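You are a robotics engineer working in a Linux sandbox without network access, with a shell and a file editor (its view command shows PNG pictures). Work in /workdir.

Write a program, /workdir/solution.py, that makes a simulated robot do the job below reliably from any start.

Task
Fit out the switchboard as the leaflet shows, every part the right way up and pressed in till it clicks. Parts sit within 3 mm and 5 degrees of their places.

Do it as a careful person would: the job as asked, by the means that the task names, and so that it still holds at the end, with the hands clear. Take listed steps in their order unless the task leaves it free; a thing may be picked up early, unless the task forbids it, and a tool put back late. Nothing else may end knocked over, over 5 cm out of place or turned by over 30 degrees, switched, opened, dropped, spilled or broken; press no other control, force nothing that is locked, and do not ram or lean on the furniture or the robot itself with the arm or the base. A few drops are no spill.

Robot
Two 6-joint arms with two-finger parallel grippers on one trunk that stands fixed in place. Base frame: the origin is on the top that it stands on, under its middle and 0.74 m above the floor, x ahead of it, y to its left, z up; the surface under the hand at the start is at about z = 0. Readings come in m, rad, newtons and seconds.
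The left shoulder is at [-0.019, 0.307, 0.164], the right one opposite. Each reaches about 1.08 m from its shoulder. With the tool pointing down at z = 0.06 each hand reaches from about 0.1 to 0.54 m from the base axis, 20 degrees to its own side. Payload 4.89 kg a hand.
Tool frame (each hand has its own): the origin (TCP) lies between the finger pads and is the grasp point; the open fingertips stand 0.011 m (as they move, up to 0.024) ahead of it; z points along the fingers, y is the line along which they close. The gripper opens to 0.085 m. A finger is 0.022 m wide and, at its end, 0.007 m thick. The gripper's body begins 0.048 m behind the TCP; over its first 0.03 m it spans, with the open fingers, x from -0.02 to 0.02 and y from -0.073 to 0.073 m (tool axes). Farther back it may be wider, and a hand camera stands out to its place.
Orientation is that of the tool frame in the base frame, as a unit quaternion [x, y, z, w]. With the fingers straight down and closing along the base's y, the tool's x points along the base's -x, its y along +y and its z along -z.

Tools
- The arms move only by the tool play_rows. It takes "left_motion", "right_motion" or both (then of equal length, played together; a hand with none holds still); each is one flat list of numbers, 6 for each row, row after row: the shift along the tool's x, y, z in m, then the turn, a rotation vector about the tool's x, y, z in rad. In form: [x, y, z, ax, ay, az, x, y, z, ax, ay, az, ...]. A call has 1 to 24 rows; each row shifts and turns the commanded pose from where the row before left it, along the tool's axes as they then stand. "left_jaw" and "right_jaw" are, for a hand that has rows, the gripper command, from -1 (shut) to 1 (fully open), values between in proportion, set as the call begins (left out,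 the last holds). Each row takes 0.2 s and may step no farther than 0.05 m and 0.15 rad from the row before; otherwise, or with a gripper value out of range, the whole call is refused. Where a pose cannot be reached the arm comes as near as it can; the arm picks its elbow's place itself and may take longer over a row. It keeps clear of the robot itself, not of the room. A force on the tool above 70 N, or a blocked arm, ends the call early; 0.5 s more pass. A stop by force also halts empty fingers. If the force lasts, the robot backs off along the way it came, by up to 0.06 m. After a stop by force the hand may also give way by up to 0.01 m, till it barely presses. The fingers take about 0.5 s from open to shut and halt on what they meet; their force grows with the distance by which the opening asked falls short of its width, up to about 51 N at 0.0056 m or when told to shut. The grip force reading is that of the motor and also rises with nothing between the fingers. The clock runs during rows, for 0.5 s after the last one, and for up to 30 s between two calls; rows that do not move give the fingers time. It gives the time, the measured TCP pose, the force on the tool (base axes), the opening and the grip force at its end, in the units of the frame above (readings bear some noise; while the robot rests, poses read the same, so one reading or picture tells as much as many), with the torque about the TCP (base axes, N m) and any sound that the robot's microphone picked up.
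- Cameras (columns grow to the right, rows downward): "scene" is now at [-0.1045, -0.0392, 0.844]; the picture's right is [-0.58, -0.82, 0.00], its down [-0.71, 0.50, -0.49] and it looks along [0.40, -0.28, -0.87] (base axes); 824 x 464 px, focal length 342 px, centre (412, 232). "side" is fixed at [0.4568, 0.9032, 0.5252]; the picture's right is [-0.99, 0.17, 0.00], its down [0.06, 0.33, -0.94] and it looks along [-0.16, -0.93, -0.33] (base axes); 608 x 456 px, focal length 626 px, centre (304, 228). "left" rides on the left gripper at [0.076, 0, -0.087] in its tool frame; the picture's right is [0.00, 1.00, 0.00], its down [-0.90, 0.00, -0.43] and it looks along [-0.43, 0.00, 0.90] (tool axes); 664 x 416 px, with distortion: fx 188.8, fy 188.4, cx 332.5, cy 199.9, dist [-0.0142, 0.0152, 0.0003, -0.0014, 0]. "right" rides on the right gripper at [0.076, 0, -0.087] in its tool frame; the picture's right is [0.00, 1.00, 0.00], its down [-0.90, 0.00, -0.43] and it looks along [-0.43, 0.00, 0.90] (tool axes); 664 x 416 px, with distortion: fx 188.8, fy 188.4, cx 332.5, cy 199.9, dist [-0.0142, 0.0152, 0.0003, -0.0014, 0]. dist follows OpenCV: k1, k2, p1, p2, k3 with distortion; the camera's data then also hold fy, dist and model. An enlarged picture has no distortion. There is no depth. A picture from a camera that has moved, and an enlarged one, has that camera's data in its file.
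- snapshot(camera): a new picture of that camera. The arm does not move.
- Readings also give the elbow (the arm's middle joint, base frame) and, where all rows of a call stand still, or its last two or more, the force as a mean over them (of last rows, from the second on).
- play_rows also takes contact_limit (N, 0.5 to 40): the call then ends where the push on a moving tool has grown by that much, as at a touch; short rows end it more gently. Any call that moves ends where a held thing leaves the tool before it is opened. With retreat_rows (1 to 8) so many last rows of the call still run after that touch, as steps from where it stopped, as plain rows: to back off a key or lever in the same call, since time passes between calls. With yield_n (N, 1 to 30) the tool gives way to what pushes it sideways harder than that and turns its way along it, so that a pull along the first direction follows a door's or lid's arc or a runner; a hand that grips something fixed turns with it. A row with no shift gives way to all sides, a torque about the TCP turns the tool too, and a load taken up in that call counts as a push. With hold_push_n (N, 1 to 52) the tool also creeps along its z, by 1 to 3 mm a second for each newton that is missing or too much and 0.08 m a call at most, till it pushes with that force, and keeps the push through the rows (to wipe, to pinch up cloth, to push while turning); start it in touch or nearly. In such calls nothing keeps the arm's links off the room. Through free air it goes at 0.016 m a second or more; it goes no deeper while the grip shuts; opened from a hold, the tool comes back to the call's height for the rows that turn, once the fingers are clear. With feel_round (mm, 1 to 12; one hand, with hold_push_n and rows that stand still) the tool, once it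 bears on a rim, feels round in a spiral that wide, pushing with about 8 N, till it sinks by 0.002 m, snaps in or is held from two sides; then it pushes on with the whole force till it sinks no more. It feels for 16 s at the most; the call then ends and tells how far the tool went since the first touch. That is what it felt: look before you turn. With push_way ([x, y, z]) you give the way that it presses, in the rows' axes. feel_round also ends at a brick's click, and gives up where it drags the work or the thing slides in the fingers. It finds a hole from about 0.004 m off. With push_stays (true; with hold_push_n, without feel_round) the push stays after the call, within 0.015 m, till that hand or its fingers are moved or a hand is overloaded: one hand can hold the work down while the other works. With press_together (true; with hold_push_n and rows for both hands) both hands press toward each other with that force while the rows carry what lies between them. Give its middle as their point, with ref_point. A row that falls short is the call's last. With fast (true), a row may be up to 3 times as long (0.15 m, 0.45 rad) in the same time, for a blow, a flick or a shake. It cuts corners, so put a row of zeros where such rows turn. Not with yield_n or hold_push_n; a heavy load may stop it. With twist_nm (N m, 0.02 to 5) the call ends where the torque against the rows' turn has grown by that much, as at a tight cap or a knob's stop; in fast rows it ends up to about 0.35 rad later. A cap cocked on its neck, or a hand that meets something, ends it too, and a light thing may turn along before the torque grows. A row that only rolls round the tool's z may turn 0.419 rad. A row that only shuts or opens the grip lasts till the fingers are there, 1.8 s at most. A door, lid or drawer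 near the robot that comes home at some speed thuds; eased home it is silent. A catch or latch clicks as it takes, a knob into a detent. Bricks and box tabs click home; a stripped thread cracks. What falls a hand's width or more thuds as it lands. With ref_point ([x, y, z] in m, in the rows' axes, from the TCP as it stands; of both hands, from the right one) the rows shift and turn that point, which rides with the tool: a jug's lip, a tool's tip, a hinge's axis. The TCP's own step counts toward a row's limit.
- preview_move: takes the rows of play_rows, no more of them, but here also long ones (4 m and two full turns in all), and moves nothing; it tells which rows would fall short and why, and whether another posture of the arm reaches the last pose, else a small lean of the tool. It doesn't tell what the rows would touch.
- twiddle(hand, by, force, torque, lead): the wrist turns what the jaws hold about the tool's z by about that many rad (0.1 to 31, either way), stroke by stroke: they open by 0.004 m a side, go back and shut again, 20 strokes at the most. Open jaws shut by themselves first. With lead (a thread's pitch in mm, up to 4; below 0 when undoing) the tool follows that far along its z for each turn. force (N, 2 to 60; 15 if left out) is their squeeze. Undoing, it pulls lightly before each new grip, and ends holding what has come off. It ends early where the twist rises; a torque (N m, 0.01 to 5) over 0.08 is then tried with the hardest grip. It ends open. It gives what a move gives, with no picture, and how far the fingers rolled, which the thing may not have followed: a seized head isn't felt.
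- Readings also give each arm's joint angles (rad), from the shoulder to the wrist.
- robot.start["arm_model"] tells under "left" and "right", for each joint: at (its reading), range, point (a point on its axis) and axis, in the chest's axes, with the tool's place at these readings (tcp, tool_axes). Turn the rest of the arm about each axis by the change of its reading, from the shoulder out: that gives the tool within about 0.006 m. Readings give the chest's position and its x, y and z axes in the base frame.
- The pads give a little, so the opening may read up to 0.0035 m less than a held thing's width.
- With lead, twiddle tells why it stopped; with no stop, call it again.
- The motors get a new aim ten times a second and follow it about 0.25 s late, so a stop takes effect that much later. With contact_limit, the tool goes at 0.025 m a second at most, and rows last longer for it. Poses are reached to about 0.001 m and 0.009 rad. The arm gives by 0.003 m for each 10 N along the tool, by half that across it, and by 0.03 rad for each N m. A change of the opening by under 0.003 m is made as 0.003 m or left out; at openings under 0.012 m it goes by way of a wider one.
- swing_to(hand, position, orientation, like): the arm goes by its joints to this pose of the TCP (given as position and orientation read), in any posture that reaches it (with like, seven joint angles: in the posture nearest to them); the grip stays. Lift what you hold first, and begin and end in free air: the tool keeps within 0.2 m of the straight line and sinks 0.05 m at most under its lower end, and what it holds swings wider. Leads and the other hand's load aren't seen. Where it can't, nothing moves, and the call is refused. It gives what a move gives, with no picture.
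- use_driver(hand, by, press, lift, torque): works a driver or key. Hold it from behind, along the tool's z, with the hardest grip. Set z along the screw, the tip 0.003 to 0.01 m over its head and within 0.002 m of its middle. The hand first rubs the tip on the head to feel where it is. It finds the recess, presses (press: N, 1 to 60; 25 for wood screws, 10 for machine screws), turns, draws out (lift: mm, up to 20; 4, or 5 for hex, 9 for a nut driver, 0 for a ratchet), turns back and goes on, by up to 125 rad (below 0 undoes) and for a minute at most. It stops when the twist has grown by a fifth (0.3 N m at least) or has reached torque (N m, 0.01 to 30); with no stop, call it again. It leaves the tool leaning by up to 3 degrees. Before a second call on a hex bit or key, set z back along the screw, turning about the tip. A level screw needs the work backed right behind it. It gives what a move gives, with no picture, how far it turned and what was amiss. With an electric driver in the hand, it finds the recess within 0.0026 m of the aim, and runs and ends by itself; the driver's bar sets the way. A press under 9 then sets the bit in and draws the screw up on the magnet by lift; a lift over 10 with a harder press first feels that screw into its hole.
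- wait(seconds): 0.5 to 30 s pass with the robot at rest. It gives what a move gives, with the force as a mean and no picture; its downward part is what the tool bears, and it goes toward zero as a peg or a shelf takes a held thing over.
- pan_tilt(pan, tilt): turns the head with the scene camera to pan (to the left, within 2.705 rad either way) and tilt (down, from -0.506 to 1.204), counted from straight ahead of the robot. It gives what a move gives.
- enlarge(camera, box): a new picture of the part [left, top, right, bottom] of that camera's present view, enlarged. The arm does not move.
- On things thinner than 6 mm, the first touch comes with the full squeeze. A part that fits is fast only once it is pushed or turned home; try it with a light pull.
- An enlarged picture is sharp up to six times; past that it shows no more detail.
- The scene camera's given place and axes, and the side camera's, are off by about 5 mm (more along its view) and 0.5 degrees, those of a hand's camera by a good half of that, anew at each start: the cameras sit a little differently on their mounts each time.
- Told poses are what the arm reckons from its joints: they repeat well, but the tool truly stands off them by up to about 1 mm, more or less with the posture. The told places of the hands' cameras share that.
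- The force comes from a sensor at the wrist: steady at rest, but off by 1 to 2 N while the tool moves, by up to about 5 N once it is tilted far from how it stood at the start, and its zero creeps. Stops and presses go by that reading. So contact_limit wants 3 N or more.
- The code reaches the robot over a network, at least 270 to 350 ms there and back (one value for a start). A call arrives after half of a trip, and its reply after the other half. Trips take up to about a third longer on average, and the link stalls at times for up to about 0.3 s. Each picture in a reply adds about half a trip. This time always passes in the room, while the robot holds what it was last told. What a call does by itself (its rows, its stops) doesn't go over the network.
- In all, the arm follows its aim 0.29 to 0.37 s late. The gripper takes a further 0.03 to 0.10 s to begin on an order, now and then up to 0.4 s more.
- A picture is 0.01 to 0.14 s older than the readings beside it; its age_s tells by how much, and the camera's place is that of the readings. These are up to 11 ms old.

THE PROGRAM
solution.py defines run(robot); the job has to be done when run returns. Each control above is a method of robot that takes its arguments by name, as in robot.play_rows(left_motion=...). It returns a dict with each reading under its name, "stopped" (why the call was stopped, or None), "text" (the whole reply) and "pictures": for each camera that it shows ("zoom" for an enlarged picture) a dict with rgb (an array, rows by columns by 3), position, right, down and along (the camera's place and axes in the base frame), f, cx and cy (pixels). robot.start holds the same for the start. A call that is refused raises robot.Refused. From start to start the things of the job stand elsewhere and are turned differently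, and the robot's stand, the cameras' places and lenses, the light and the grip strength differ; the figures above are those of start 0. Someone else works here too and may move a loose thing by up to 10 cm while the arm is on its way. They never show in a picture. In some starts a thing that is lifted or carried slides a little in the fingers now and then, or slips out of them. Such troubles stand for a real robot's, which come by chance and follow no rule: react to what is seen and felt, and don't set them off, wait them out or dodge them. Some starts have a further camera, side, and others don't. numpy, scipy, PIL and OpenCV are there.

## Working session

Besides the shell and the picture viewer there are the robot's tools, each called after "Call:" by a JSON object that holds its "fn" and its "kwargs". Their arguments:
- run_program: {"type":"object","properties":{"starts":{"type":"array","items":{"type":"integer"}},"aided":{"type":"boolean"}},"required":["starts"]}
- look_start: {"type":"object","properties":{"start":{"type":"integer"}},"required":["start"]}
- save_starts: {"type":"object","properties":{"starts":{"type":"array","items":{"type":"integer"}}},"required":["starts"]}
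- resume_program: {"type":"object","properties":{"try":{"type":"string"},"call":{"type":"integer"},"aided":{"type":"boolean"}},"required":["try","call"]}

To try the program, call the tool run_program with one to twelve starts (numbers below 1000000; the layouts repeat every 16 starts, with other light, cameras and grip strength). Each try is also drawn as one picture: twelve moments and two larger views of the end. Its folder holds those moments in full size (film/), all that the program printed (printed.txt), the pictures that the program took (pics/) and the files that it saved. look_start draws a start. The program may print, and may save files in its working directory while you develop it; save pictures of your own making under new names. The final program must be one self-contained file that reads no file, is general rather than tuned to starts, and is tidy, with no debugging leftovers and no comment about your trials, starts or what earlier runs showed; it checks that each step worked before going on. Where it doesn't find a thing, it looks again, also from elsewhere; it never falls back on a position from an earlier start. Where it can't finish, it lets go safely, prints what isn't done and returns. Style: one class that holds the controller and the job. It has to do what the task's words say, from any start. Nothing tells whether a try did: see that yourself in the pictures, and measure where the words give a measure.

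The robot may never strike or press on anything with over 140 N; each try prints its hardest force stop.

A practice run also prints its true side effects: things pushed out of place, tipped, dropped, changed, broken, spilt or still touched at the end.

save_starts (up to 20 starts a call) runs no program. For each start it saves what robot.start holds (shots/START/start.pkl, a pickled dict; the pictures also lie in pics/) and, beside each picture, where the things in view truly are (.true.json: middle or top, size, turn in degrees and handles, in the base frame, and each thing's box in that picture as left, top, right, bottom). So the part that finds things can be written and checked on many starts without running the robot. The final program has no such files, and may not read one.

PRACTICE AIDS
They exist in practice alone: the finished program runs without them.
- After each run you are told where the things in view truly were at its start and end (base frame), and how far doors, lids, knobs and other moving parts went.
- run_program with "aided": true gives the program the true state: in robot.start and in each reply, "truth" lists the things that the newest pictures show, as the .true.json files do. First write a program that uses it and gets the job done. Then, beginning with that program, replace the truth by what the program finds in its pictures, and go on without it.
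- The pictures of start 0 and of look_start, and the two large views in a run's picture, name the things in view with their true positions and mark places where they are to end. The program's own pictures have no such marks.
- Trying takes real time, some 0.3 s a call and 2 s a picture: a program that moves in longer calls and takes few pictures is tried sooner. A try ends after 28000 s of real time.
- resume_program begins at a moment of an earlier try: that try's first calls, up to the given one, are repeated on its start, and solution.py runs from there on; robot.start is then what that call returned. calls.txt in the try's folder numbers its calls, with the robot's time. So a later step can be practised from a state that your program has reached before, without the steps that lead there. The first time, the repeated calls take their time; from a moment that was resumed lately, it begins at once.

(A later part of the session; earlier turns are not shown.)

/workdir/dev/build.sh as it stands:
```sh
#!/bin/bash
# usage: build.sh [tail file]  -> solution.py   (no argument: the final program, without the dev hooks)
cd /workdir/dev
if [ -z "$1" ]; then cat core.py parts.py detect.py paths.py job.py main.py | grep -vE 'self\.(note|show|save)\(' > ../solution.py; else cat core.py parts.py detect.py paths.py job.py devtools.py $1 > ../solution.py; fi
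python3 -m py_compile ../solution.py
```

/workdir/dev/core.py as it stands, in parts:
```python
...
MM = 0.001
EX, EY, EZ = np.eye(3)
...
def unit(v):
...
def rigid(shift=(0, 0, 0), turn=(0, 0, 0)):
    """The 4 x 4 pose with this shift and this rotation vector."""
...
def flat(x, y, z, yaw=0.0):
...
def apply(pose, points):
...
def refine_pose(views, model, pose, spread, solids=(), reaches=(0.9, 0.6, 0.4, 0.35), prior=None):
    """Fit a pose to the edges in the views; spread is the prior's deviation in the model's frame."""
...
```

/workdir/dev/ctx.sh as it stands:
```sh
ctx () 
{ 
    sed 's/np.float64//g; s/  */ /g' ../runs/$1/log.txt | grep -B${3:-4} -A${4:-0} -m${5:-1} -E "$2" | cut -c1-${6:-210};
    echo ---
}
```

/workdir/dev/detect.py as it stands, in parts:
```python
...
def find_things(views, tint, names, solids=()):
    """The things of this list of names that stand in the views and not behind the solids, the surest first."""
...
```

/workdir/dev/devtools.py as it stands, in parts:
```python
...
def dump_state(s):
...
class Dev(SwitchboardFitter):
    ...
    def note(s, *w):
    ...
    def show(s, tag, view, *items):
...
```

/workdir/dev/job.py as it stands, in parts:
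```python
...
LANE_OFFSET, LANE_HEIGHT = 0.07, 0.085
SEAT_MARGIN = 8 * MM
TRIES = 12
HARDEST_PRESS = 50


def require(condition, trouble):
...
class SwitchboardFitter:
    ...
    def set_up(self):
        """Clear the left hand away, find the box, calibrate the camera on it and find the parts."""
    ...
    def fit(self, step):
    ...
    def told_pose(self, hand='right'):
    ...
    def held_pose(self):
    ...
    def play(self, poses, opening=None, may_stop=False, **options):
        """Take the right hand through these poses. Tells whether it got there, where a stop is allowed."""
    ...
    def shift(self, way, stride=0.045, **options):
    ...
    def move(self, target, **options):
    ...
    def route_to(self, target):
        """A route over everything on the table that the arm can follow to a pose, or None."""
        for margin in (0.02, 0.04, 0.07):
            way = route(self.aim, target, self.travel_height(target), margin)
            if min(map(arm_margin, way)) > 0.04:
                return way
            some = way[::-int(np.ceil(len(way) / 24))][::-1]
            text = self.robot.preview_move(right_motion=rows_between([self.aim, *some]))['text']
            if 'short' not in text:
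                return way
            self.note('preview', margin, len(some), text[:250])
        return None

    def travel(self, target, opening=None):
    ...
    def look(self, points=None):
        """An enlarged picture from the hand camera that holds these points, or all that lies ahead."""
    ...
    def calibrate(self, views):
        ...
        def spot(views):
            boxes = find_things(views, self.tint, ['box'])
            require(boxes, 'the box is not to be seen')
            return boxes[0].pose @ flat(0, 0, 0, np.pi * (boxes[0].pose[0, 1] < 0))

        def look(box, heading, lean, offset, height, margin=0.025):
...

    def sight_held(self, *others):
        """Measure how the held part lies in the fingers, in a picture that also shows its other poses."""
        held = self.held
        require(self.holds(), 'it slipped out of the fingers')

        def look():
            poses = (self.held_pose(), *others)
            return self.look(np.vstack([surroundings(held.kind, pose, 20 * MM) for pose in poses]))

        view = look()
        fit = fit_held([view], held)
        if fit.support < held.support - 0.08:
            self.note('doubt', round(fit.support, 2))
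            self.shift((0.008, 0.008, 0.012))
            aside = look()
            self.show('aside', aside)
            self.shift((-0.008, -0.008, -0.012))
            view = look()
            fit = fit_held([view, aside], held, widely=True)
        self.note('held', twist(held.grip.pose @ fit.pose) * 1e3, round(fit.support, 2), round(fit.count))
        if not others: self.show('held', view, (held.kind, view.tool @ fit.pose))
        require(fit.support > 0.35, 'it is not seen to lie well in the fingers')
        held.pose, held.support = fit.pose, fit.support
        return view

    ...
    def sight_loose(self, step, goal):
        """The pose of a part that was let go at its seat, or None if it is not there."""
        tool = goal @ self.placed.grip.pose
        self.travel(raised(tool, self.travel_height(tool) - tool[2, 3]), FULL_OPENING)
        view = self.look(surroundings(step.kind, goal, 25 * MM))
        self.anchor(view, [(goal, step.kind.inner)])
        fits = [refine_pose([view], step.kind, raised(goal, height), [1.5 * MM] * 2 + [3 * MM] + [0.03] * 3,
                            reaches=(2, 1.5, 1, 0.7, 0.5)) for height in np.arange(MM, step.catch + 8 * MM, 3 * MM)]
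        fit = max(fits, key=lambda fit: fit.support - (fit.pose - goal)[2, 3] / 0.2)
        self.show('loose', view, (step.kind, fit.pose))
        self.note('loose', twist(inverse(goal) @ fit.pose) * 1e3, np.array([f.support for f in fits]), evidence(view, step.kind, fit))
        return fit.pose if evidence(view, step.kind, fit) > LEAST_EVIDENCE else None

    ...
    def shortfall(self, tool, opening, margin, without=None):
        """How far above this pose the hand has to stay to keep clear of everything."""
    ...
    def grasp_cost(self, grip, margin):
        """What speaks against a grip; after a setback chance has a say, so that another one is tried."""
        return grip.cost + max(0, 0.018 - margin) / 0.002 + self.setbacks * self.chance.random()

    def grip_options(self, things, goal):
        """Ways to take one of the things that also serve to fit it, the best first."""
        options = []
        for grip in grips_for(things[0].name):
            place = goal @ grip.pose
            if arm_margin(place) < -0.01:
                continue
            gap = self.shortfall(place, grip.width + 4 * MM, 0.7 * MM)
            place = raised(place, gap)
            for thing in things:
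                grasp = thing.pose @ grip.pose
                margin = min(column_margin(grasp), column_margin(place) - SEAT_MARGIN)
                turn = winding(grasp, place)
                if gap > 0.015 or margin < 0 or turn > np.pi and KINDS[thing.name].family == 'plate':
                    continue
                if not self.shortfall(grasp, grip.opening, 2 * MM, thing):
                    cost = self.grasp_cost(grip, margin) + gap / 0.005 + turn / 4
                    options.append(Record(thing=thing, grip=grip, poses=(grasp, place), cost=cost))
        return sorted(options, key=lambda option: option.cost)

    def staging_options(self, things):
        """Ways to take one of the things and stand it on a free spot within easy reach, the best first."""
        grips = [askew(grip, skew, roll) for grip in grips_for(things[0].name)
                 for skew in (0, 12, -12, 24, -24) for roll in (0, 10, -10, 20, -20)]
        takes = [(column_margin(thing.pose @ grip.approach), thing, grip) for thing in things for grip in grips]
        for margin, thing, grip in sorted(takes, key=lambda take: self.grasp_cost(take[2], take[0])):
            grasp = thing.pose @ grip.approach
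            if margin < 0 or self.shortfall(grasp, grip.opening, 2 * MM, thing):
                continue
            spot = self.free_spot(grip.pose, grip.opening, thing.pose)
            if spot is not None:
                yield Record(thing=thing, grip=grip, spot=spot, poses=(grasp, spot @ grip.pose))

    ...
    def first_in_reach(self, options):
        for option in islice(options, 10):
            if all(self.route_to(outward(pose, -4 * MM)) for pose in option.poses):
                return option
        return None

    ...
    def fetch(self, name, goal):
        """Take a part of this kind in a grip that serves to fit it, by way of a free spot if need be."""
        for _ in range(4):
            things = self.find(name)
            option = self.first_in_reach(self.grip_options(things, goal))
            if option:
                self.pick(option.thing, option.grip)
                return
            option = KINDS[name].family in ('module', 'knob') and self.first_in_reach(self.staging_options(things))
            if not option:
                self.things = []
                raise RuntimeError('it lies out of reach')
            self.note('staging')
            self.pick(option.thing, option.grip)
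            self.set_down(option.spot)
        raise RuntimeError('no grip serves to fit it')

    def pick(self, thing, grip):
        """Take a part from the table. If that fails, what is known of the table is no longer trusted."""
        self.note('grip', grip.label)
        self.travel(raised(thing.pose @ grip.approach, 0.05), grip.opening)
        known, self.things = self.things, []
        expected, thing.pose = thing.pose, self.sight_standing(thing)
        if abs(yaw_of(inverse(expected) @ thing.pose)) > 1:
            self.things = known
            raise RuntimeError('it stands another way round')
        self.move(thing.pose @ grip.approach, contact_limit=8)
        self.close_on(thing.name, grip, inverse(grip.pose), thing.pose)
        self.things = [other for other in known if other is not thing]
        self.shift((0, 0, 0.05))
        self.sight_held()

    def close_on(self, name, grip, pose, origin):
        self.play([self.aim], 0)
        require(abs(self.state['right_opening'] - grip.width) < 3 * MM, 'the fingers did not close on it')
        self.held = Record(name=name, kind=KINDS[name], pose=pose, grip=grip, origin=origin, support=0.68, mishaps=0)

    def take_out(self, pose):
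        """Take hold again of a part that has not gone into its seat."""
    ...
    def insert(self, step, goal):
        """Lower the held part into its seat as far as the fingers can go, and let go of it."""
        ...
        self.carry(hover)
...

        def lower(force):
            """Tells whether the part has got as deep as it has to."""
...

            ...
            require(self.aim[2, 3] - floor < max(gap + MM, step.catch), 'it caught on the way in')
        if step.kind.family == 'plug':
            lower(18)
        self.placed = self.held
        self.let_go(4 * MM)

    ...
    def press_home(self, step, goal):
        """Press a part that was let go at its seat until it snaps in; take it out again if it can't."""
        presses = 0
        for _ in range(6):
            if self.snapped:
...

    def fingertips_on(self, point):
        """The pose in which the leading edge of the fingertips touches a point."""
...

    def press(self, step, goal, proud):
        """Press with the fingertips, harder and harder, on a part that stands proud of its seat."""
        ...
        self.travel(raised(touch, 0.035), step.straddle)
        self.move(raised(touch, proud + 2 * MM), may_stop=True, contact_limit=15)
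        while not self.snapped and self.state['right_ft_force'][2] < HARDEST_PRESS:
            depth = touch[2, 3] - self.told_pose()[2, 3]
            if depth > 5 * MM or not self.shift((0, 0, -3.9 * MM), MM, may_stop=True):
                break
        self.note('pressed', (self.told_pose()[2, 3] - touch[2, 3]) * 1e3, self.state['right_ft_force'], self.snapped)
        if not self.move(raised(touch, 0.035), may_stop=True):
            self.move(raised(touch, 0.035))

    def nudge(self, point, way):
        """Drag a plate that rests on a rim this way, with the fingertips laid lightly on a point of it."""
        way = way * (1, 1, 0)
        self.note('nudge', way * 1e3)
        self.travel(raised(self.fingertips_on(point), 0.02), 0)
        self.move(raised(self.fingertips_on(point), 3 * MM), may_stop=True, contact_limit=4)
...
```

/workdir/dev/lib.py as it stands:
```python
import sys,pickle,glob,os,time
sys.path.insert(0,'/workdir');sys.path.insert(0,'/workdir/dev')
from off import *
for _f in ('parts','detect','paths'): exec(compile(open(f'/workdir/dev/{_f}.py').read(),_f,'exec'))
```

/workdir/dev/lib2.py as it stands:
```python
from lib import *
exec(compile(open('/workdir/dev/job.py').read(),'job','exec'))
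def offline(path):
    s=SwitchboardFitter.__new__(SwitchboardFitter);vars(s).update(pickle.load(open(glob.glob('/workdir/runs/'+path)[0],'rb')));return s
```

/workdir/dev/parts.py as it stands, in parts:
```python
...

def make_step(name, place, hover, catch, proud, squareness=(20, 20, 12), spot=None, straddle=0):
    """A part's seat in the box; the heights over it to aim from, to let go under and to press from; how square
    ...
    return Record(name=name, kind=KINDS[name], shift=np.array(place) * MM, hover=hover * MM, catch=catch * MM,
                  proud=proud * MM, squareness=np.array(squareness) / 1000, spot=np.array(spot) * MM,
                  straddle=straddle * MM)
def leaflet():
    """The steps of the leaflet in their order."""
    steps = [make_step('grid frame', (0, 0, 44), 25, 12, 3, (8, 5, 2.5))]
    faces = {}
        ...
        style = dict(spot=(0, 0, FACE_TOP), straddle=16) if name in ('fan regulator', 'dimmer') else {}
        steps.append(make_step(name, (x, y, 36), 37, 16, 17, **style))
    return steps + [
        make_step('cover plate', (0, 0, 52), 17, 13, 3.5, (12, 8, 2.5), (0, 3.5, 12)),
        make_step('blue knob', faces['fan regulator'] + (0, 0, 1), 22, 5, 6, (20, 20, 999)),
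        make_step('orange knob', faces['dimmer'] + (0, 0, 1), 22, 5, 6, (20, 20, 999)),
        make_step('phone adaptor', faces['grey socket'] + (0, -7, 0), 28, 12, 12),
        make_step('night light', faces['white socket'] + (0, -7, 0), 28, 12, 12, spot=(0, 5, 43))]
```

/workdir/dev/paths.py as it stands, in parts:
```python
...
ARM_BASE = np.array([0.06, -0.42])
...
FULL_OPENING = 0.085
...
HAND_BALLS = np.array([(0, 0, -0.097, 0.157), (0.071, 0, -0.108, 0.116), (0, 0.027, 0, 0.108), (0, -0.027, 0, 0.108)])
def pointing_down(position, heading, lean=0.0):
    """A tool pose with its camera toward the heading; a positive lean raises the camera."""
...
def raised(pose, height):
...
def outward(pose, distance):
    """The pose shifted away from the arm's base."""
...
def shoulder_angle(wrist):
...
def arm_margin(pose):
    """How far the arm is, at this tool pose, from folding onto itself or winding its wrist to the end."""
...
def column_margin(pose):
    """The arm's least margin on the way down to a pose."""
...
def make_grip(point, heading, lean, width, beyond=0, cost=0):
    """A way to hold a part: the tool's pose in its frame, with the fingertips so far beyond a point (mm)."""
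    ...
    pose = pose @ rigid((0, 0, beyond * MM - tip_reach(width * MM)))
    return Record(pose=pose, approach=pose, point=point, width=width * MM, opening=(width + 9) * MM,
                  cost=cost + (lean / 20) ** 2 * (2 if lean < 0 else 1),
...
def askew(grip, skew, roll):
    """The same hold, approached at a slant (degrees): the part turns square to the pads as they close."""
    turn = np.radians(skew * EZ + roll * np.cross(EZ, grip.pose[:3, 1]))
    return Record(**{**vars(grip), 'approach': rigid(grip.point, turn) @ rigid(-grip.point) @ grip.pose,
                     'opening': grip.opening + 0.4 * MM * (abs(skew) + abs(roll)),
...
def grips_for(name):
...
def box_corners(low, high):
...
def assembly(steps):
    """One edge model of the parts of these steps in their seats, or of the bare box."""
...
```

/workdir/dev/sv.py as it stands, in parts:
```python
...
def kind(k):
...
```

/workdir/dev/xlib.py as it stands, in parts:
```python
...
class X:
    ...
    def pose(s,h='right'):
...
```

```bash
cd /workdir/runs; for d in 029* 028*; do sed 's/np.float64//g; s/  */ /g' $d/log.txt | awk '/ == /{n=$4} / pressed /{printf "%s:%s%s ", n, ($NF=="True"?"":"X"), $(NF-1)}' | sed 's/\]//g; s/\.[0-9]//g' | sed "s/^/${d:9} /"; echo; done | cut -c1-200; cd ../dev; . ./ctx.sh;  ctx 029_start19 'pressed 0.93' 7 0 1 200; ctx 029_start33 'fell short' 9 2 1 200
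```

```text
19 0:27 1:34 2:18 3:17 4:18 5:26 6:40 7:23 8:30 9:25 10:30 11:29 12:36 13:40 14:23 15:50 16:21 17:22 18:24 19:X54 19:X60 19:X58 19:X50 19:X51 19:X52 
33 0:46 1:30 2:40 3:25 4:40 5:22 6:20 7:46 8:27 9:35 10:27 11:27 12:25 13:23 14:34 15:31 16:42 17:29 18:20 19:25 
36 0:36 1:20 2:39 3:13 4:25 5:22 6:32 7:32 8:37 9:34 10:24 11:39 12:32 13:25 14:31 15:29 16:17 17:19 18:18 19:15 
38 0:50 1:19 2:27 3:39 4:17 5:33 6:27 7:23 8:30 9:24 10:30 11:30 12:34 13:15 14:24 15:34 16:31 17:20 18:13 19:15 
40 0:37 1:24 2:30 3:20 4:29 5:39 6:26 7:34 8:29 9:26 10:38 11:28 12:21 13:29 14:34 15:37 16:22 17:18 18:22 19:25 
41 0:23 1:19 2:27 3:17 4:27 5:21 6:31 7:30 8:26 9:19 10:26 11:26 12:33 13:36 14:31 15:23 16:31 17:18 18:18 19:X53 19:24 
43 0:38 1:31 2:30 3:31 4:21 5:26 6:37 7:35 8:17 9:37 10:31 11:29 12:36 13:28 14:23 
45 0:36 1:23 2:20 3:17 4:28 5:36 6:25 7:34 8:16 9:23 10:27 11:30 12:20 13:37 14:23 
17 0:47 1:20 2:31 3:31 4:30 5:27 6:36 7:37 8:28 9:39 10:31 11:28 12:27 13:17 14:37 15:39 16:24 17:24 18:23 
23 0:45 1:32 2:29 3:28 4:28 5:19 6:35 7:34 8:39 9:23 10:29 11:29 12:19 13:15 14:31 15:36 16:31 17:30 
24 0:40 1:22 2:32 3:30 4:19 5:28 6:25 7:34 8:29 9:38 10:31 11:18 12:22 13:26 14:34 15:47 16:31 17:30 
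25 0:37 1:34 2:30 3:31 4:29 5:25 6:38 7:34 8:29 9:24 10:19 11:29 12:29 13:25 14:32 15:36 16:29 17:19 
26 0:36 1:22 2:30 3:26 4:30 5:33 6:32 7:22 8:16 9:23 10:28 11:29 12:37 13:38 14:21 15:24 16:22 17:18 18:28 19:11 
27 0:32 1:29 2:27 3:13 4:13 5:25 6:34 7:30 8:26 9:33 10:26 11:25 12:23 13:30 14:29 15:32 16:20 17:18 18:29 
28 0:37 1:20 2:27 3:26 4:16 6:19 7:33 8:37 9:23 10:39 11:28 12:33 13:34 14:19 15:22 16:28 17:19 18:17 19:23 
29 0:37 
30 0:47 1:31 2:27 3:27 4:27 5:22 6:24 7:32 8:22 9:34 10:26 11:37 12:35 13:27 14:31 15:34 16:38 17:17 18:25 19:19 
31 0:20 1:29 2:37 3:27 4:13 5:34 6:32 7:33 8:X0 8:X0 8:X-0 8:X0 8:X0 8:X0 8:X0 8:X-0 8:X0 8:X0 8:X0 8:X0 8:X0 8:X0 8:X0 8:X0 8:X0 8:X0 8:X0 8:X0 8:X0 8:X-0 8:X0 8:X0 8:X-0 8:X0 8:X0 8:X1 8:X0 8:X0 8:X
35 0:37 1:30 2:27 3:X-0 3:X-0 3:X0 3:X0 3:X0 3:X0 3:X0 3:X0 3:X1 3:X0 3:X0 3:X-0 3:X0 3:X0 3:X-0 3:X-0 3:X-0 3:X-0 3:X0 3:X0 3:X0 3:X0 3:X0 
37 0:24 1:32 2:31 3:30 4:30 5:25 6:36 7:23 8:27 9:38 10:17 11:18 12:37 13:27 14:36 15:37 16:32 18:23 19:20 
[539 924] play 1 {'contact_limit': 15} miss [-0.17 -0.07 -0.18 -1.75 -4.5 -0.08] F [-1.0, -0.3, 0.5] open 0.0 stops so far: 1
[540 926] play 4 {} miss [-0.4 -0.17 -1.19 -1.75 -4.5 -0.08] F [-0.9, -0.4, 4.1] open 0.0 stops so far: 1
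[541 928] play 4 {} miss [-1.26 -0.46 -5.08 0.22 -8.47 0.2 ] F [-0.3, 0.3, 11.7] open 0.0 stops so far: 1
[542 930] play 4 {} miss [ -1.55 -0.26 -8.07 4.18 -10.45 0.76] F [0.8, 0.6, 21.2] open 0.0 stops so far: 1
[543 931] play 4 {} miss [ -1.01 -0.26 -11.76 4.18 -8.47 0.76] F [-1.5, 0.8, 30.3] open 0.0 stops so far: 1
[544 933] play 4 {} miss [ -0.14 -0.36 -15.16 6.44 -12.44 -0.95] F [-1.4, 1.8, 42.1] open 0.0 stops so far: 1
[545 935] play 4 {} miss [ 0.06 -0.36 -18.74 6.44 -14.42 -0.95] F [-3.8, 2.5, 54.2] open 0.0 stops so far: 1
[545 935] pressed 0.93 [-3.8, 2.5, 54.2] False
---
[168 309] pressed -0.25 [-2.7, 2.3, 22.0] True
[169 310] play 1 {} miss [-0.44 -0.39 0.13 2.54 -0.27 -2.68] F [-0.6, 1.0, -0.7] open 0.0 
[169 310] SAVED 06
[169 310] == 6 fan regulator
[170 310] grip (180, 0, (0.0), (0.0))
[171 315] play 15 {'right_jaw': 0.2705882352941176} miss [-0.08 -0.51 -0.8 -1.26 -4.29 -1.75] F [-0.7, 0.2, 0.2] open 0.0545 
[172 315] pick fan regulator [ 0.33 0.32 0.83 0. 0. -2.59] 0.98 [1.39 0.53 0.8 0.42]
[173 318] play 2 {'contact_limit': 8} miss [ -0.82 0.2 -16.77 -1.27 -4.29 -4.34] F [-1.3, 0.7, 0.3] open 0.0545 
[173 318] TEXT | 
[173 318] TROUBLE the hand fell short
[173 318] == 6 fan regulator
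[174 320] play 1 {} miss [ 0.1 0.01 -0. 0. 0. 0. ] F [-0.9, 0.5, 0.2] open 0.0545 
---
```

```bash
cd /workdir/dev; . ./ctx.sh; ctx 029_start45 '== 1 pilot' 0 150 1 400 | grep -E 'held|pick|TROUBLE|grip|staging|preview|stock|found pilot|right_jaw.: -1|contact_limit|== 2' | sed 's/miss \[[^]]*\]//; s/the commanded.*//; s/the force on.*//; s/right hand would fall short//' | cut -c1-150 | awk '/== 2/{exit} 1'| awk '!/preview/ || n++<4'; ctx 029_start19 'stopped on its way' 4 3 1 250;  ctx 029_start41 'TROUBLE' 2 1 1 200
```

```text
[63 139] preview 0.02 14 : row 13, 14 (row 13: the arm would meet the robot's body; short by 0.02 m and 0.0 rad; another posture of the arm reaches th
[64 139] preview 0.04 14 : row 13, 14 (row 13: the arm would meet the robot's body; short by 0.02 m and 0.0 rad; another posture of the arm reaches th
[65 139] preview 0.07 15 : row 14, 15 (row 14: the arm would meet the robot's body; short by 0.02 m and 0.0 rad; another posture of the arm reaches th
[66 139] preview 0.02 13 : row 12, 13 (row 12: the arm would meet the robot's body; short by 0.019 m and 0.0 rad; another posture of the arm reaches t
[92 139] TROUBLE it lies out of reach
[105 171] found pilot lamp [ 117.6 -524.16 -0.01] -75 0.68
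[105 171] stock 19 of 19
[107 171] staging
[107 171] grip (180, 40, (3.115), (0.0), 24, 0)
[110 188] pick pilot lamp [ 0.36 -0.37 -0.97 -0. -0. 4.69] 1.0 [1.08 0.8 ]
[111 192] play 2 {'contact_limit': 8}  F [-0.3, -0.3, -2.3] open 0.0632 
[112 194] play 1 {'right_jaw': -1.0}  F [-1.0, 0.2, -1.9] open 0.05 
[112 194] TROUBLE the fingers did not close on it
[124 212] found pilot lamp [ 115.7 -524.77 0.03] -74 0.68
[124 212] stock 17 of 19
[126 212] staging
[126 212] grip (180, 48, (3.115), (0.0), 12, 0)
[129 229] pick pilot lamp [ 0.7 0.63 0.21 0. -0. -0.15] 0.97 [1.17 0.71]
[130 232] play 2 {'contact_limit': 8}  F [-1.0, 0.6, -2.9] open 0.0592 
[131 234] play 1 {'right_jaw': -1.0}  F [-0.7, 0.5, -2.8] open 0.048 
[131 234] TROUBLE the fingers did not close on it
[145 254] found pilot lamp [ 115.73 -524.56 0.01] -72 0.64
[145 254] stock 18 of 19
[147 254] staging
[147 254] grip (180, 40, (3.115), (0.0), 0, 10)
[150 272] pick pilot lamp [ 0.95 -0.24 -0.83 -0. -0. -11.08] 1.0 [1.43 0.71]
[151 275] play 2 {'contact_limit': 8}  F [-0.3, -0.3, -2.4] open 0.0584 
[152 277] play 1 {'right_jaw': -1.0}  F [-0.2, 0.2, -1.6] open 0.0456 
[154 279] held [ 0.03 -0.42 0.09 5.98 -3.58 -2.41] 0.77 66
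[158 288] play 13 {'contact_limit': 4}  F [-0.7, -0.5, -1.5] open 0.0456 stopped in row 12 (right hand): 
[160 291] grip (0, -8, (3.115), (0.0))
[163 299] pick pilot lamp [ 0.58 4.23 0.28 -0. -0. 2.01] 0.92 [1.35 0.69]
[164 302] play 2 {'contact_limit': 8}  F [-0.2, -0.6, -0.9] open 0.054 
[165 304] play 1 {'right_jaw': -1.0}  F [-0.6, -0.2, -1.1] open 0.0448 
[167 306] held [ 0.8 -0.07 0.04 0.9 -29.64 1.03] 0.93 103
[273 501] staging
[273 501] grip (0, 40, (3.115), (0.0), 12, 0)
[275 507] play 16 {'right_jaw': 0.3835294117647057} miss [ 14.94 -7.11 -19.1 2.72 -5.52 29.78] F [1.2, 1.5, -1.1] open 0.0588 stops so far: 1 | stopped in row 16 (right hand): the arm was blocked (arm near the robot's body); the commanded pose is now
[275 507] TEXT stopped in row 16 (right hand): the arm was blocked (arm near the robot's body); the commanded pose is now the measured one | 
[275 507] TROUBLE the hand was stopped on its way
[275 507] == 11 rocker switch
[276 508] play 1 {} miss [ 0.16 -0.2 -0.13 -1.21 2.77 2.52] F [1.3, 1.4, -1.1] open 0.0588 stops so far: 1
[277 509] play 1 {'right_jaw': 0.4776470588235291} miss [ 0.09 -0.2 -0.05 -1.21 2.77 2.52] F [1.1, 1.6, -1.3] open 0.0628 stops so far: 1
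---
[11 19] play 6 {'right_jaw': 1.0} miss [ 0.5 0. -0.9 1.41 -1.41 -2.83] F [0.6, -0.2, 0.2] open 0.0853 
[13 24] play 18 {} miss [-0.13 -0.7 0.82 -3.9 -3.11 -0.87] F [-0.6, 0.5, 0.0] open 0.0853 
[14 24] TROUBLE the box is not to be seen
[15 28] play 13 {'right_jaw': 1.0} miss [-0.2 -0.6 0. 1.41 1.41 -2.83] F [0.2, 0.2, -0.6] open 0.0853 
---
```

```bash
cd /workdir/dev; . ./ctx.sh; ctx 029_start19 '== 11 rocker' 0 110 1 400 | grep -E 'held|pick|TROUBLE|grip|staging|preview|right_jaw.: -1|contact_limit|== 12' | sed 's/miss \[[^]]*\]//; s/the commanded.*//; s/the force on.*//; s/right hand would fall short//' | cut -c1-170 | awk '/== 12/{exit} 1'| awk '!/preview/ || n++<4'; grep -E '^ *(274|275|276)\b' ../runs/029_start19/calls.txt | cut -c1-200; cat > p8.py <<'EOF'
from lib2 import *
def parts(pose):
    shoulder = np.r_[ARM_BASE, 0.163]
    wrist = pose[:3, 3] - 0.242 * pose[:3, 2]
    out, side = flat(0, 0, 0, shoulder_angle(wrist))[:3, :2].T
    link = unit(np.cross(pose[:3, 2], side))
    fe = wrist - 0.1 * link - shoulder
    span = np.hypot(fe @ out, fe[2])
    slant = np.arctan2(fe @ out, fe[2]) - np.arccos(min(1, (0.027 + span ** 2) / (0.85 * span)))
    ua = np.sin(slant) * out + np.cos(slant) * EZ
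    balls = apply(pose, HAND_BALLS[:, :3]) - shoulder
    gaps = [np.linalg.norm(p - np.outer(np.maximum(p @ a, 0), a), axis=1) - HAND_BALLS[:, 3] for p, a in ((balls - 0.134 * side, ua), (balls, -EZ))]
    return 'wr r %.0f z %.0f span %.0f'%(1e3*np.linalg.norm(wrist[:2]-ARM_BASE),wrist[2]*1e3,span*1e3),np.array(gaps).ravel()*1e3,'j6 %.2f j5 %.2f'%(np.arccos(-pose[:3,0]@link),np.arccos(pose[:3,2]@side))
if __name__=='__main__':
  g=askew(make_grip((3.115,0,26),0,40,45,8),12,0);T=flat(0.143,-0.324,0,-np.pi/2)@g.approach
  for h in (0.1,0.075,0.05,0.025,0): print(h,round(arm_margin(raised(T,h))*1e3),*parts(raised(T,h)))
EOF
python3 p8.py
```

```text
[273 501] staging
[273 501] grip (0, 40, (3.115), (0.0), 12, 0)
[275 507] TROUBLE the hand was stopped on its way
[279 510] preview 0.02 3 : row 2, 3 (row 2: the arm would meet the robot's body; short by 0.023 m and 0.0 rad; no clear posture reaches the last pose from here)
[280 510] preview 0.04 3 : row 2, 3 (row 2: the arm would meet the robot's body; short by 0.023 m and 0.0 rad; no clear posture reaches the last pose from here)
[281 510] preview 0.07 3 : row 2, 3 (row 2: the arm would meet the robot's body; short by 0.023 m and 0.0 rad; no clear posture reaches the last pose from here)
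[283 510] staging
[283 510] grip (270, 32, (0.0), (0.0), 24, 20)
[286 517] pick rocker switch [ 0.81 -0.81 -0.78 0. 0. -6.43] 0.91 [1.32 0.52]
[287 521] play 2 {'contact_limit': 8}  F [0.5, -0.2, 0.7] open 0.0488 stops so far: 1
[288 522] play 1 {'right_jaw': -1.0}  F [0.8, 0.2, 7.3] open 0.024 stops so far: 1
[294 527] held [ -1.45 -3.06 -0.08 48.69 72.53 -50.72] 0.44 156
[298 535] play 13 {'contact_limit': 4}  F [0.3, -0.7, 1.2] open 0.0232 stops so far: 1 | stopped in row 9 (right hand): 
[301 538] grip (270, 16, (0.0), (0.0))
[303 540] pick rocker switch [-3.56 5.6 0.32 0. -0. 29.61] 0.99 [1.45 0.77]
[304 544] play 2 {'contact_limit': 8}  F [0.1, -0.3, 0.4] open 0.0308 stops so far: 1
[305 545] play 1 {'right_jaw': -1.0}  F [0.1, 0.0, 1.0] open 0.0216 stops so far: 1
[307 546] held [-0.02 0.31 -0.25 -3.66 0.06 0.14] 0.97 114
[310 550] held [-0.02 0.32 -0.28 -4.13 -0.09 0.58] 0.94 114
[312 556] play 13 {'contact_limit': 6}  F [0.2, 0.1, 0.2] open 0.0216 stops so far: 1
[319 563] play 1 {'right_jaw': -1.0}  F [-0.4, -0.1, 0.0] open 0.0 stops so far: 1
[320 566] play 1 {'contact_limit': 15}  F [0.2, 0.0, 0.4] open 0.0 stops so far: 1
274 502.5 s preview_move
275 506.6 s play_rows
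276 507.7 s play_rows
0.1 2 wr r 258 z 322 span 242 [ 31.81  89.99  48.49 101.34  25.66  57.2    2.47  43.85] j6 0.81 j5 2.12
0.075 2 wr r 258 z 297 span 221 [ 27.07  79.16  54.59 105.94  20.75  43.77   2.47  43.85] j6 0.81 j5 2.12
0.05 2 wr r 258 z 272 span 202 [ 25.66  70.73  64.14 113.28  19.27  33.35   2.47  43.85] j6 0.81 j5 2.12
0.025 2 wr r 258 z 247 span 183 [ 27.65  65.37  76.6  123.11  19.27  26.59   2.47  43.85] j6 0.81 j5 2.12
0 2 wr r 258 z 222 span 167 [ 32.93  63.37  91.43 135.12  19.27  24.04   2.47  43.85] j6 0.81 j5 2.12
```

```bash
cd /workdir/dev; cat > p9.py <<'EOF'
from lib2 import *
from p8 import parts
for run,st,name in (('029_start19','11','rocker switch'),('029_start45','01','pilot lamp'),('028_start37','11','rocker switch')):
    s=offline(f'{run}/state_{st}.pkl');s.setbacks=0
    th=min((t for t in s.things if t.name==name),key=lambda t:np.linalg.norm(t.pose[:2,3]-ARM_BASE));print(run,th.pose[:2,3])
    o=[]
    for g0 in grips_for(name):
        for sk in (0,12,-12,24,-24,36,-36):
            for ro in (0,10,-10,20,-20):
                g=askew(g0,sk,ro);T=th.pose@g.approach;m=column_margin(T)
                if m>0 and not s.shortfall(T,g.opening,2*MM,th): o.append((round(m*1e3),tuple(int(x) for x in g.label),T))
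    o.sort(key=lambda x:-x[0])
    for lim in ((0,0),(12,0),(0,10),(24,0),(12,10),(0,20),(36,0),(24,10),(24,20)):
        b=[x for x in o if abs(x[1][4])<=lim[0] and abs(x[1][5])<=lim[1]][:3];print(' ',lim,[x[:2] for x in b])
    if 'pilot' in name:
        for x in [x for x in o if x[1][4:]==(0,0)][:6]: print(x[:2],*parts(x[2]))
EOF
python3 p9.py
```

```text
029_start19 [ 0.14 -0.32]
  (0, 0) []
  (12, 0) [(5, (0, 56, 3, 0, 12, 0)), (4, (0, 48, 3, 0, 12, 0)), (3, (0, 40, 3, 0, 12, 0))]
  (0, 10) []
  (24, 0) [(5, (0, 56, 3, 0, 12, 0)), (4, (0, 48, 3, 0, 12, 0)), (3, (0, 40, 3, 0, 12, 0))]
  (12, 10) [(5, (0, 56, 3, 0, 12, 0)), (4, (0, 48, 3, 0, 12, 0)), (4, (0, 56, 3, 0, 12, 10))]
  (0, 20) [(9, (0, 48, 3, 0, 0, 20)), (6, (0, 40, 3, 0, 0, 20)), (4, (90, -24, 0, 0, 0, -20))]
  (36, 0) [(5, (0, 56, 3, 0, 12, 0)), (4, (0, 48, 3, 0, 12, 0)), (3, (0, 40, 3, 0, 12, 0))]
  (24, 10) [(5, (0, 56, 3, 0, 12, 0)), (4, (270, 32, 0, 0, 24, 10)), (4, (0, 48, 3, 0, 12, 0))]
  (24, 20) [(21, (0, 48, 3, 0, -24, 20)), (19, (270, 32, 0, 0, 24, 20)), (17, (0, 40, 3, 0, -24, 20))]
029_start45 [ 0.12 -0.52]
  (0, 0) [(11, (180, 56, 3, 0, 0, 0)), (8, (180, 48, 3, 0, 0, 0)), (2, (180, 40, 3, 0, 0, 0))]
  (12, 0) [(18, (180, 48, 3, 0, 12, 0)), (12, (180, 40, 3, 0, 12, 0)), (11, (180, 56, 3, 0, 0, 0))]
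  (0, 10) [(20, (180, 48, 3, 0, 0, 10)), (17, (180, 40, 3, 0, 0, 10)), (11, (180, 56, 3, 0, 0, 0))]
  (24, 0) [(22, (180, 48, 3, 0, 24, 0)), (21, (180, 40, 3, 0, 24, 0)), (18, (180, 48, 3, 0, 12, 0))]
  (12, 10) [(27, (180, 48, 3, 0, 12, 10)), (25, (180, 40, 3, 0, 12, 10)), (20, (180, 48, 3, 0, 0, 10))]
  (0, 20) [(20, (180, 40, 3, 0, 0, 20)), (20, (180, 48, 3, 0, 0, 10)), (17, (180, 40, 3, 0, 0, 10))]
  (36, 0) [(22, (180, 48, 3, 0, 24, 0)), (21, (180, 40, 3, 0, 24, 0)), (18, (180, 48, 3, 0, 12, 0))]
  (24, 10) [(27, (180, 48, 3, 0, 12, 10)), (25, (180, 40, 3, 0, 12, 10)), (23, (180, 56, 3, 0, 24, -10))]
  (24, 20) [(27, (180, 48, 3, 0, 12, 10)), (25, (180, 40, 3, 0, 12, 10)), (23, (180, 56, 3, 0, 24, -10))]
(11, (180, 56, 3, 0, 0, 0)) wr r 332 z 169 span 261 [51.65 53.32 63.84 92.73 55.86 66.56 33.42 22.73] j6 0.19 j5 1.85
(8, (180, 48, 3, 0, 0, 0)) wr r 311 z 197 span 236 [36.72 35.59 60.01 89.14 46.42 48.52 32.33 21.55] j6 0.25 j5 1.84
(2, (180, 40, 3, 0, 0, 0)) wr r 285 z 222 span 210 [20.17 17.28 55.45 84.78 35.41 29.72 31.05 20.16] j6 0.31 j5 1.82
028_start37 [ 0.16 -0.33]
  (0, 0) []
  (12, 0) []
  (0, 10) []
  (24, 0) []
  (12, 10) [(1, (270, 32, 0, -12, 12, 10)), (1, (90, -24, 0, 0, 12, -10))]
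  (0, 20) [(20, (90, -24, 0, 0, 0, -20)), (10, (90, -16, 0, 0, 0, -20)), (9, (90, -24, 0, -12, 0, -20))]
  (36, 0) []
  (24, 10) [(3, (90, -24, 0, -12, 24, -10)), (1, (270, 32, 0, -12, 12, 10)), (1, (90, -24, 0, 0, 12, -10))]
  (24, 20) [(22, (270, 32, 0, -12, 24, 20)), (20, (90, -24, 0, 0, 0, -20)), (14, (270, 32, 0, -12, 12, 20))]
```

```bash
cd /workdir; ls runs/029_start41/pics | head -20 | tr '\n' ' '; grep -E 'mount' runs/029*/log.txt | sed 's/  */ /g' | cut -c1-170; python3 - <<'EOF'
import cv2,glob,numpy as np
fs=sorted(glob.glob('/workdir/runs/029_start41/pics/*zoom*.png'))[:12];print([f[-16:] for f in fs])
ims=[cv2.resize(cv2.imread(f),(442,277)) for f in fs]
cv2.imwrite('/workdir/tmp/a.png',np.vstack([np.hstack(ims[i:i+3]) for i in (0,3,9)]))
EOF
```

```text
000_left.json 000_left.png 000_right.json 000_right.png 000_scene.json 000_scene.png 000_side.json 000_side.png 005_zoom.json 005_zoom.png 007_zoom.json 007_zoom.png 010_zoom.json 010_zoom.png 012_zoom.json 012_zoom.png 015_zoom.json 015_zoom.png 018_zoom.json 018_zoom.png runs/029_start19/log.txt:[20 37] mount [ 1.58 -0.03 3.06 -2.95 -1.05 2.57] box [ 272.44 -399.7 -0.83 -0. 0. -1572.65] 0.99
runs/029_start33/log.txt:[20 36] mount [ 0.71 -1.54 1.83 2.4 1.26 -0.57] box [ 272.75 -399.94 0.51 0. -0. -1571.81] 0.99
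runs/029_start36/log.txt:[20 36] mount [-1.91 -0.29 1.36 0.71 1.48 4.68] box [ 272.66 -500.11 0.55 -0. 0. -1572.61] 0.99
runs/029_start38/log.txt:[20 37] mount [-2.02 -0.61 3.87 0.71 1.3 -0.05] box [ 272.92 -399.91 0.28 0. 0. -1572.59] 0.99
runs/029_start40/log.txt:[20 36] mount [-0.59 -0.94 -3.57 -3.63 -2.97 -2.94] box [ 272.46 -500.05 -0.08 -0. 0. -1571.53] 0.99
runs/029_start41/log.txt:[30 52] mount [ 2.68 -2.43 3.18 -0.26 3.27 5.25] box [ 272.39 -499.39 0.18 -0. 0. -1573.52] 0.99
runs/029_start43/log.txt:[20 36] mount [ 0.5 1.38 -1.03 1.99 2.61 2.52] box [ 273.06 -399.9 -0.52 0. -0. -1566.89] 0.99
runs/029_start45/log.txt:[20 38] mount [-3.04 -3.78 -2.21 -2.82 -3.09 1.42] box [ 272.42 -399.89 -0.4 -0. -0. -1573.25] 0.99
['ics/005_zoom.png', 'ics/007_zoom.png', 'ics/010_zoom.png', 'ics/012_zoom.png', 'ics/015_zoom.png', 'ics/018_zoom.png', 'ics/020_zoom.png', 'ics/023_zoom.png', 'ics/025_zoom.png', 'ics/027_zoom.png', 'ics/030_zoom.png', 'ics/033_zoom.png']
```

View /workdir/tmp/a.png

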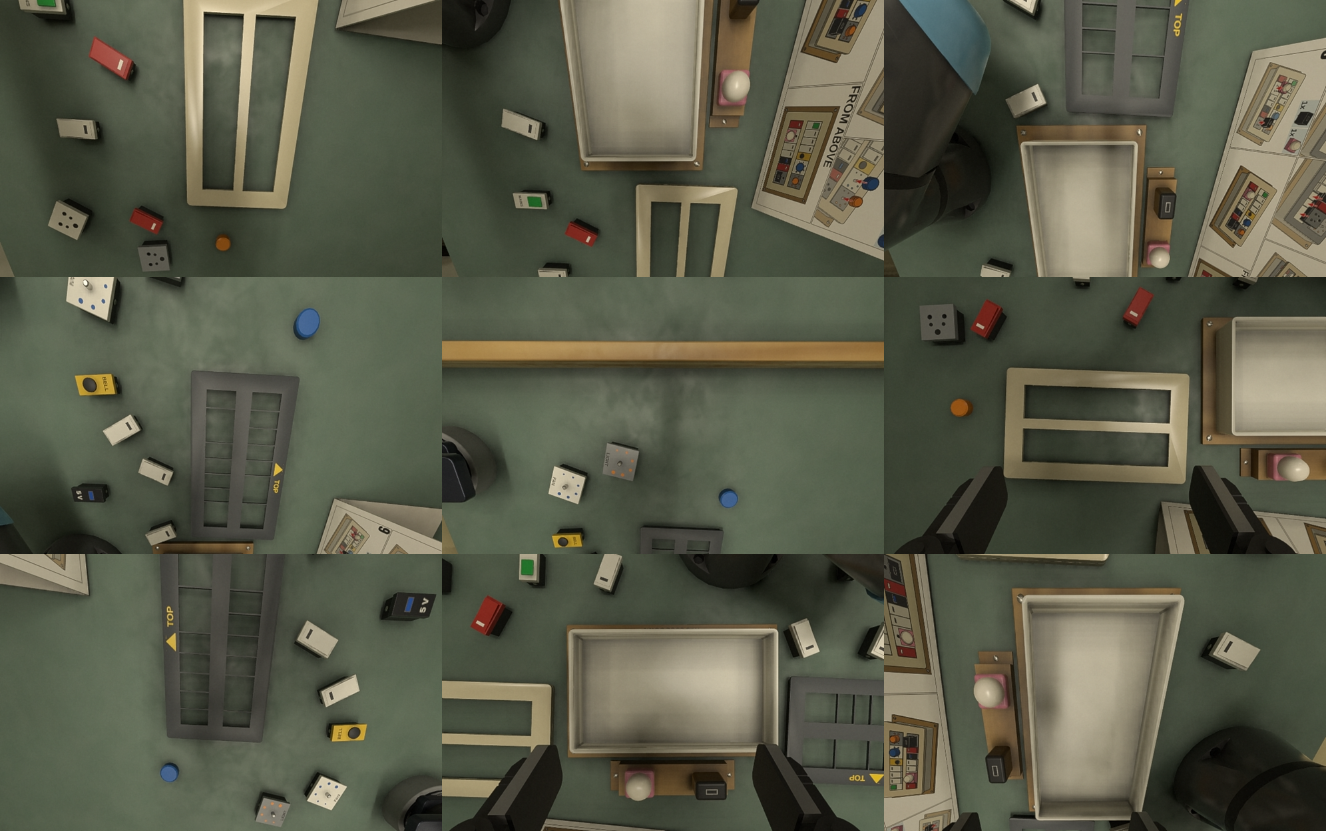

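```bash
cd /workdir/dev; python3 - <<'EOF'
s=open('job.py').read()
def rep(a,b,n=1):
    global s
    assert s.count(a)==n,(a,s.count(a))
    s=s.replace(a,b)
# previews always
rep("""            if min(map(arm_margin, way)) > 0.04:
                return way
""","")
rep("""            boxes = find_things(views, self.tint, ['box'])
""","""            boxes = [thing for thing in find_things(views, self.tint, ['box', 'cover plate']) if thing.name == 'box']
""")
rep("""        fits = [refine_pose([view], step.kind, raised(goal, height), [1.5 * MM] * 2 + [3 * MM] + [0.03] * 3,
                            reaches=(2, 1.5, 1, 0.7, 0.5)) for height in np.arange(MM, step.catch + 8 * MM, 3 * MM)]
""","""        board = [(self.box, assembly(self.fitted).inner)]
        fits = [refine_pose([view], step.kind, raised(goal, height), [1.5 * MM] * 2 + [3 * MM] + [0.03] * 3, board,
                            (2, 1.5, 1, 0.7, 0.5)) for height in np.arange(MM, step.catch + 8 * MM, 3 * MM)]
""")
rep("grip.cost + max(0, 0.018 - margin) / 0.002 +","grip.cost + (max(0, 0.018 - margin) / 0.004) ** 2 +")
rep("""                margin = min(column_margin(grasp), column_margin(place) - SEAT_MARGIN)
""","""                margin = min(column_margin(grasp), column_margin(place))
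""")
rep("if gap > 0.015 or margin < 0 or","if gap > 0.015 or margin < LEAST_MARGIN or")
rep("if arm_margin(place) < -0.01:","if arm_margin(place) < 0:")
s=s.replace('SEAT_MARGIN','LEAST_MARGIN').replace('grip.approach','grip.pose')
rep("islice(options, 10)","islice(options, 25)")
rep("""                self.pick(option.thing, option.grip)
                return
""","""                self.pick(option.thing, option.grip)
                self.sight_held()
                return
""")
rep("""        self.shift((0, 0, 0.05))
        self.sight_held()
""","""        self.shift((0, 0, 0.05))
""")
rep("""        require(abs(self.state['right_opening'] - grip.width) < 3 * MM, 'the fingers did not close on it')
""","""        require(grip.width - 3 * MM < self.state['right_opening'] < grip.opening - 6 * MM,
                'the fingers did not close on it')
""")
rep("""        if step.kind.family == 'plug':
            lower(18)
""","""        if step.kind.family == 'plug':
            lower(18)
            self.push(floor - 2 * MM, HARDEST_GRIPPED_PUSH)
""")
rep("""        self.move(raised(touch, proud + 2 * MM), may_stop=True, contact_limit=15)
        while not self.snapped and self.state['right_ft_force'][2] < HARDEST_PRESS:
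            depth = touch[2, 3] - self.told_pose()[2, 3]
            if depth > 5 * MM or not self.shift((0, 0, -3.9 * MM), MM, may_stop=True):
                break
        self.note('pressed', (self.told_pose()[2, 3] - touch[2, 3]) * 1e3, self.state['right_ft_force'], self.snapped)
        if not self.move(raised(touch, 0.035), may_stop=True):
            self.move(raised(touch, 0.035))
""","""        self.move(raised(touch, proud + 2 * MM), may_stop=True, contact_limit=15)
        self.push(touch[2, 3] - 5 * MM, HARDEST_PRESS)
        self.shift((0, 0, 0.035))

    def push(self, floor, hardest):
        \"\"\"Push down harder and harder, till something snaps in or the hand sinks to a height, and ease off again.\"\"\"
        while not self.snapped and self.state['right_ft_force'][2] < hardest and self.told_pose()[2, 3] > floor:
            # The arm gives most along the tool, so a leaning tool pushes plumb if it is sent partly that way.
            way = self.aim[:3, 2] * (self.state['right_ft_force'][2] > 5) - EZ
            if not self.shift(3.9 * MM * unit(way), MM, may_stop=True):
                break
        self.note('pressed', (self.told_pose()[2, 3] - floor) * 1e3, self.state['right_ft_force'], self.snapped)
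        self.shift((self.told_pose() - self.aim)[:3, 3], may_stop=True)
""")
rep("HARDEST_PRESS = 50\n","HARDEST_PRESS, HARDEST_GRIPPED_PUSH = 55, 22\n")
a=s.index("        presses = 0\n");b=s.index("    def fingertips_on")
s=s[:a]+'''        for attempt in range(6):
            if self.snapped:
                break
            pose = self.sight_loose(step, goal)
            if pose is None:
                self.placed, self.things = None, []
                raise RuntimeError('it is not at its seat')
            offset = (pose - goal)[:3, 3]
            aside = np.linalg.norm(offset[:2]) > 2.5 * MM
            if attempt > 3 and np.linalg.norm(offset) < 2.5 * MM:
                print(f'The {step.name} sits in its place, but no click was heard.')
                break
            if offset[2] > step.within_grasp and (aside or attempt > 1 or offset[2] > step.proud):
                self.take_out(pose)
                raise RuntimeError('it did not go home')
            if step.kind.family == 'plate' and offset[2] > 3 * MM:
                self.nudge(apply(pose, step.spot), 0.02 * pose[:3, 2] - offset)
            self.press(step, goal, max(offset[2], 2 * MM))
        else:
            require(self.snapped, 'it did not snap in')
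        self.placed = None

'''+s[b:]
rep('''    def sight_held(self''','''    def stands_round(self, point):
        """Poses from which the hand camera looks down on a point from different sides."""
        for heading, lean in ((90, 0), (180, 25), (270, 0)):
            pose = pointing_down((0, 0, 0), np.radians(heading), np.radians(lean))
            camera = pose @ self.mount
            pose[:3, 3] = point - camera[:3, 3] - 0.33 * camera[:3, 2]
            while arm_margin(pose) < 0.04 and np.linalg.norm(pose[:2, 3] - ARM_BASE) < 0.45:
                pose = outward(pose, 0.01)
            if not self.shortfall(pose, FULL_OPENING, 0.02):
                yield pose

    def sight_held(self''')
open('job.py','w').write(s)
s=open('paths.py').read()
rep("approach=pose, ","")
rep("""    \"\"\"The same hold, approached at a slant (degrees): the part turns square to the pads as they close.\"\"\"""","""    \"\"\"A hold at a slant (degrees) to the part's sides, good enough to shift it.\"\"\"""")
rep("'approach': rigid","'pose': rigid")
open('paths.py','w').write(s)
s=open('parts.py').read()
rep("def make_step(name, place, hover, catch, proud, squareness","def make_step(name, place, hover, catch, proud, within_grasp=0, squareness")
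rep("proud=proud * MM, ","proud=proud * MM, within_grasp=within_grasp * MM, ")
rep("25, 12, 3, (8, 5, 2.5))","25, 12, 3, 0, (8, 5, 2.5))")
rep("37, 16, 17, **style","37, 16, 17, 6, **style")
rep("17, 13, 3.5, (12, 8, 2.5)","17, 13, 6, 6, (12, 8, 2.5)")
rep("22, 5, 6, (20, 20, 999)","22, 5, 6, 0, (20, 20, 999)",2)
rep("spot=(0, 5, 43)","spot=(0, 0, 42.5)")
open('parts.py','w').write(s)
EOF
cat > d1.py <<'EOF'
def run(robot):
    s = Dev(robot); s.set_up()
    rng = np.random.default_rng(int(abs(s.mount[0, 3]) * 1e8))
    for step in s.steps[:rng.integers(2, 7)]: s.fit(step)
    by = s.box[1, 3]
    left = s.steps[len(s.fitted):]
    mods = [st for st in left if st.kind.family == 'module']; rng.shuffle(mods)
    rest = [st for st in left if st.kind.family in ('knob', 'plug')]; rng.shuffle(rest)
    order = mods[:5] + rest[:3]; rng.shuffle(order)
    spots = [(0.27, by + 0.07), (0.27, by - 0.07), (0.33, by + 0.2), (0.3, by + 0.33), (0.38, by + 0.45), (0.44, by + 0.33), (0.33, by - 0.28), (0.45, by - 0.38)]
    for k, (step, xy) in enumerate(zip(order, spots)):
        try:
            s.fetch(step.name, s.box @ rigid(step.shift))
            lean = rng.uniform(0, 0.25) if k < 2 else rng.uniform(0.3, 1.2)
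            tool = pointing_down((*xy, 0.13), np.pi + rng.uniform(-0.9, 0.9), lean)
            s.travel(tool); at = s.held_pose()[:3, 3]
            s.play([s.aim], FULL_OPENING, may_stop=True); s.held = None
            s.shift((0, 0, 0.04), may_stop=True)
            point = np.r_[at[:2], 0.02]; views = []
            for pose in s.stands_round(point):
                s.travel(pose, FULL_OPENING)
                v = s.look(point + box_corners((-0.11, -0.11, 0), (0.11, 0.11, 0))); s.show(f'drop{k}', v); views.append(v)
            pickle.dump((step.name, point, dump_state(s), getattr(s, 'truth', None)), open(f'drop{k}.pkl', 'wb'))
        except (RuntimeError, LookupError, robot.Refused) as e:
            s.note('TROUBLE', e); s.held = None; s.play([s.aim], FULL_OPENING, may_stop=True); s.shift((0, 0, 0.05), may_stop=True)
EOF
./build.sh d1.py
```

```text
(no output)
```

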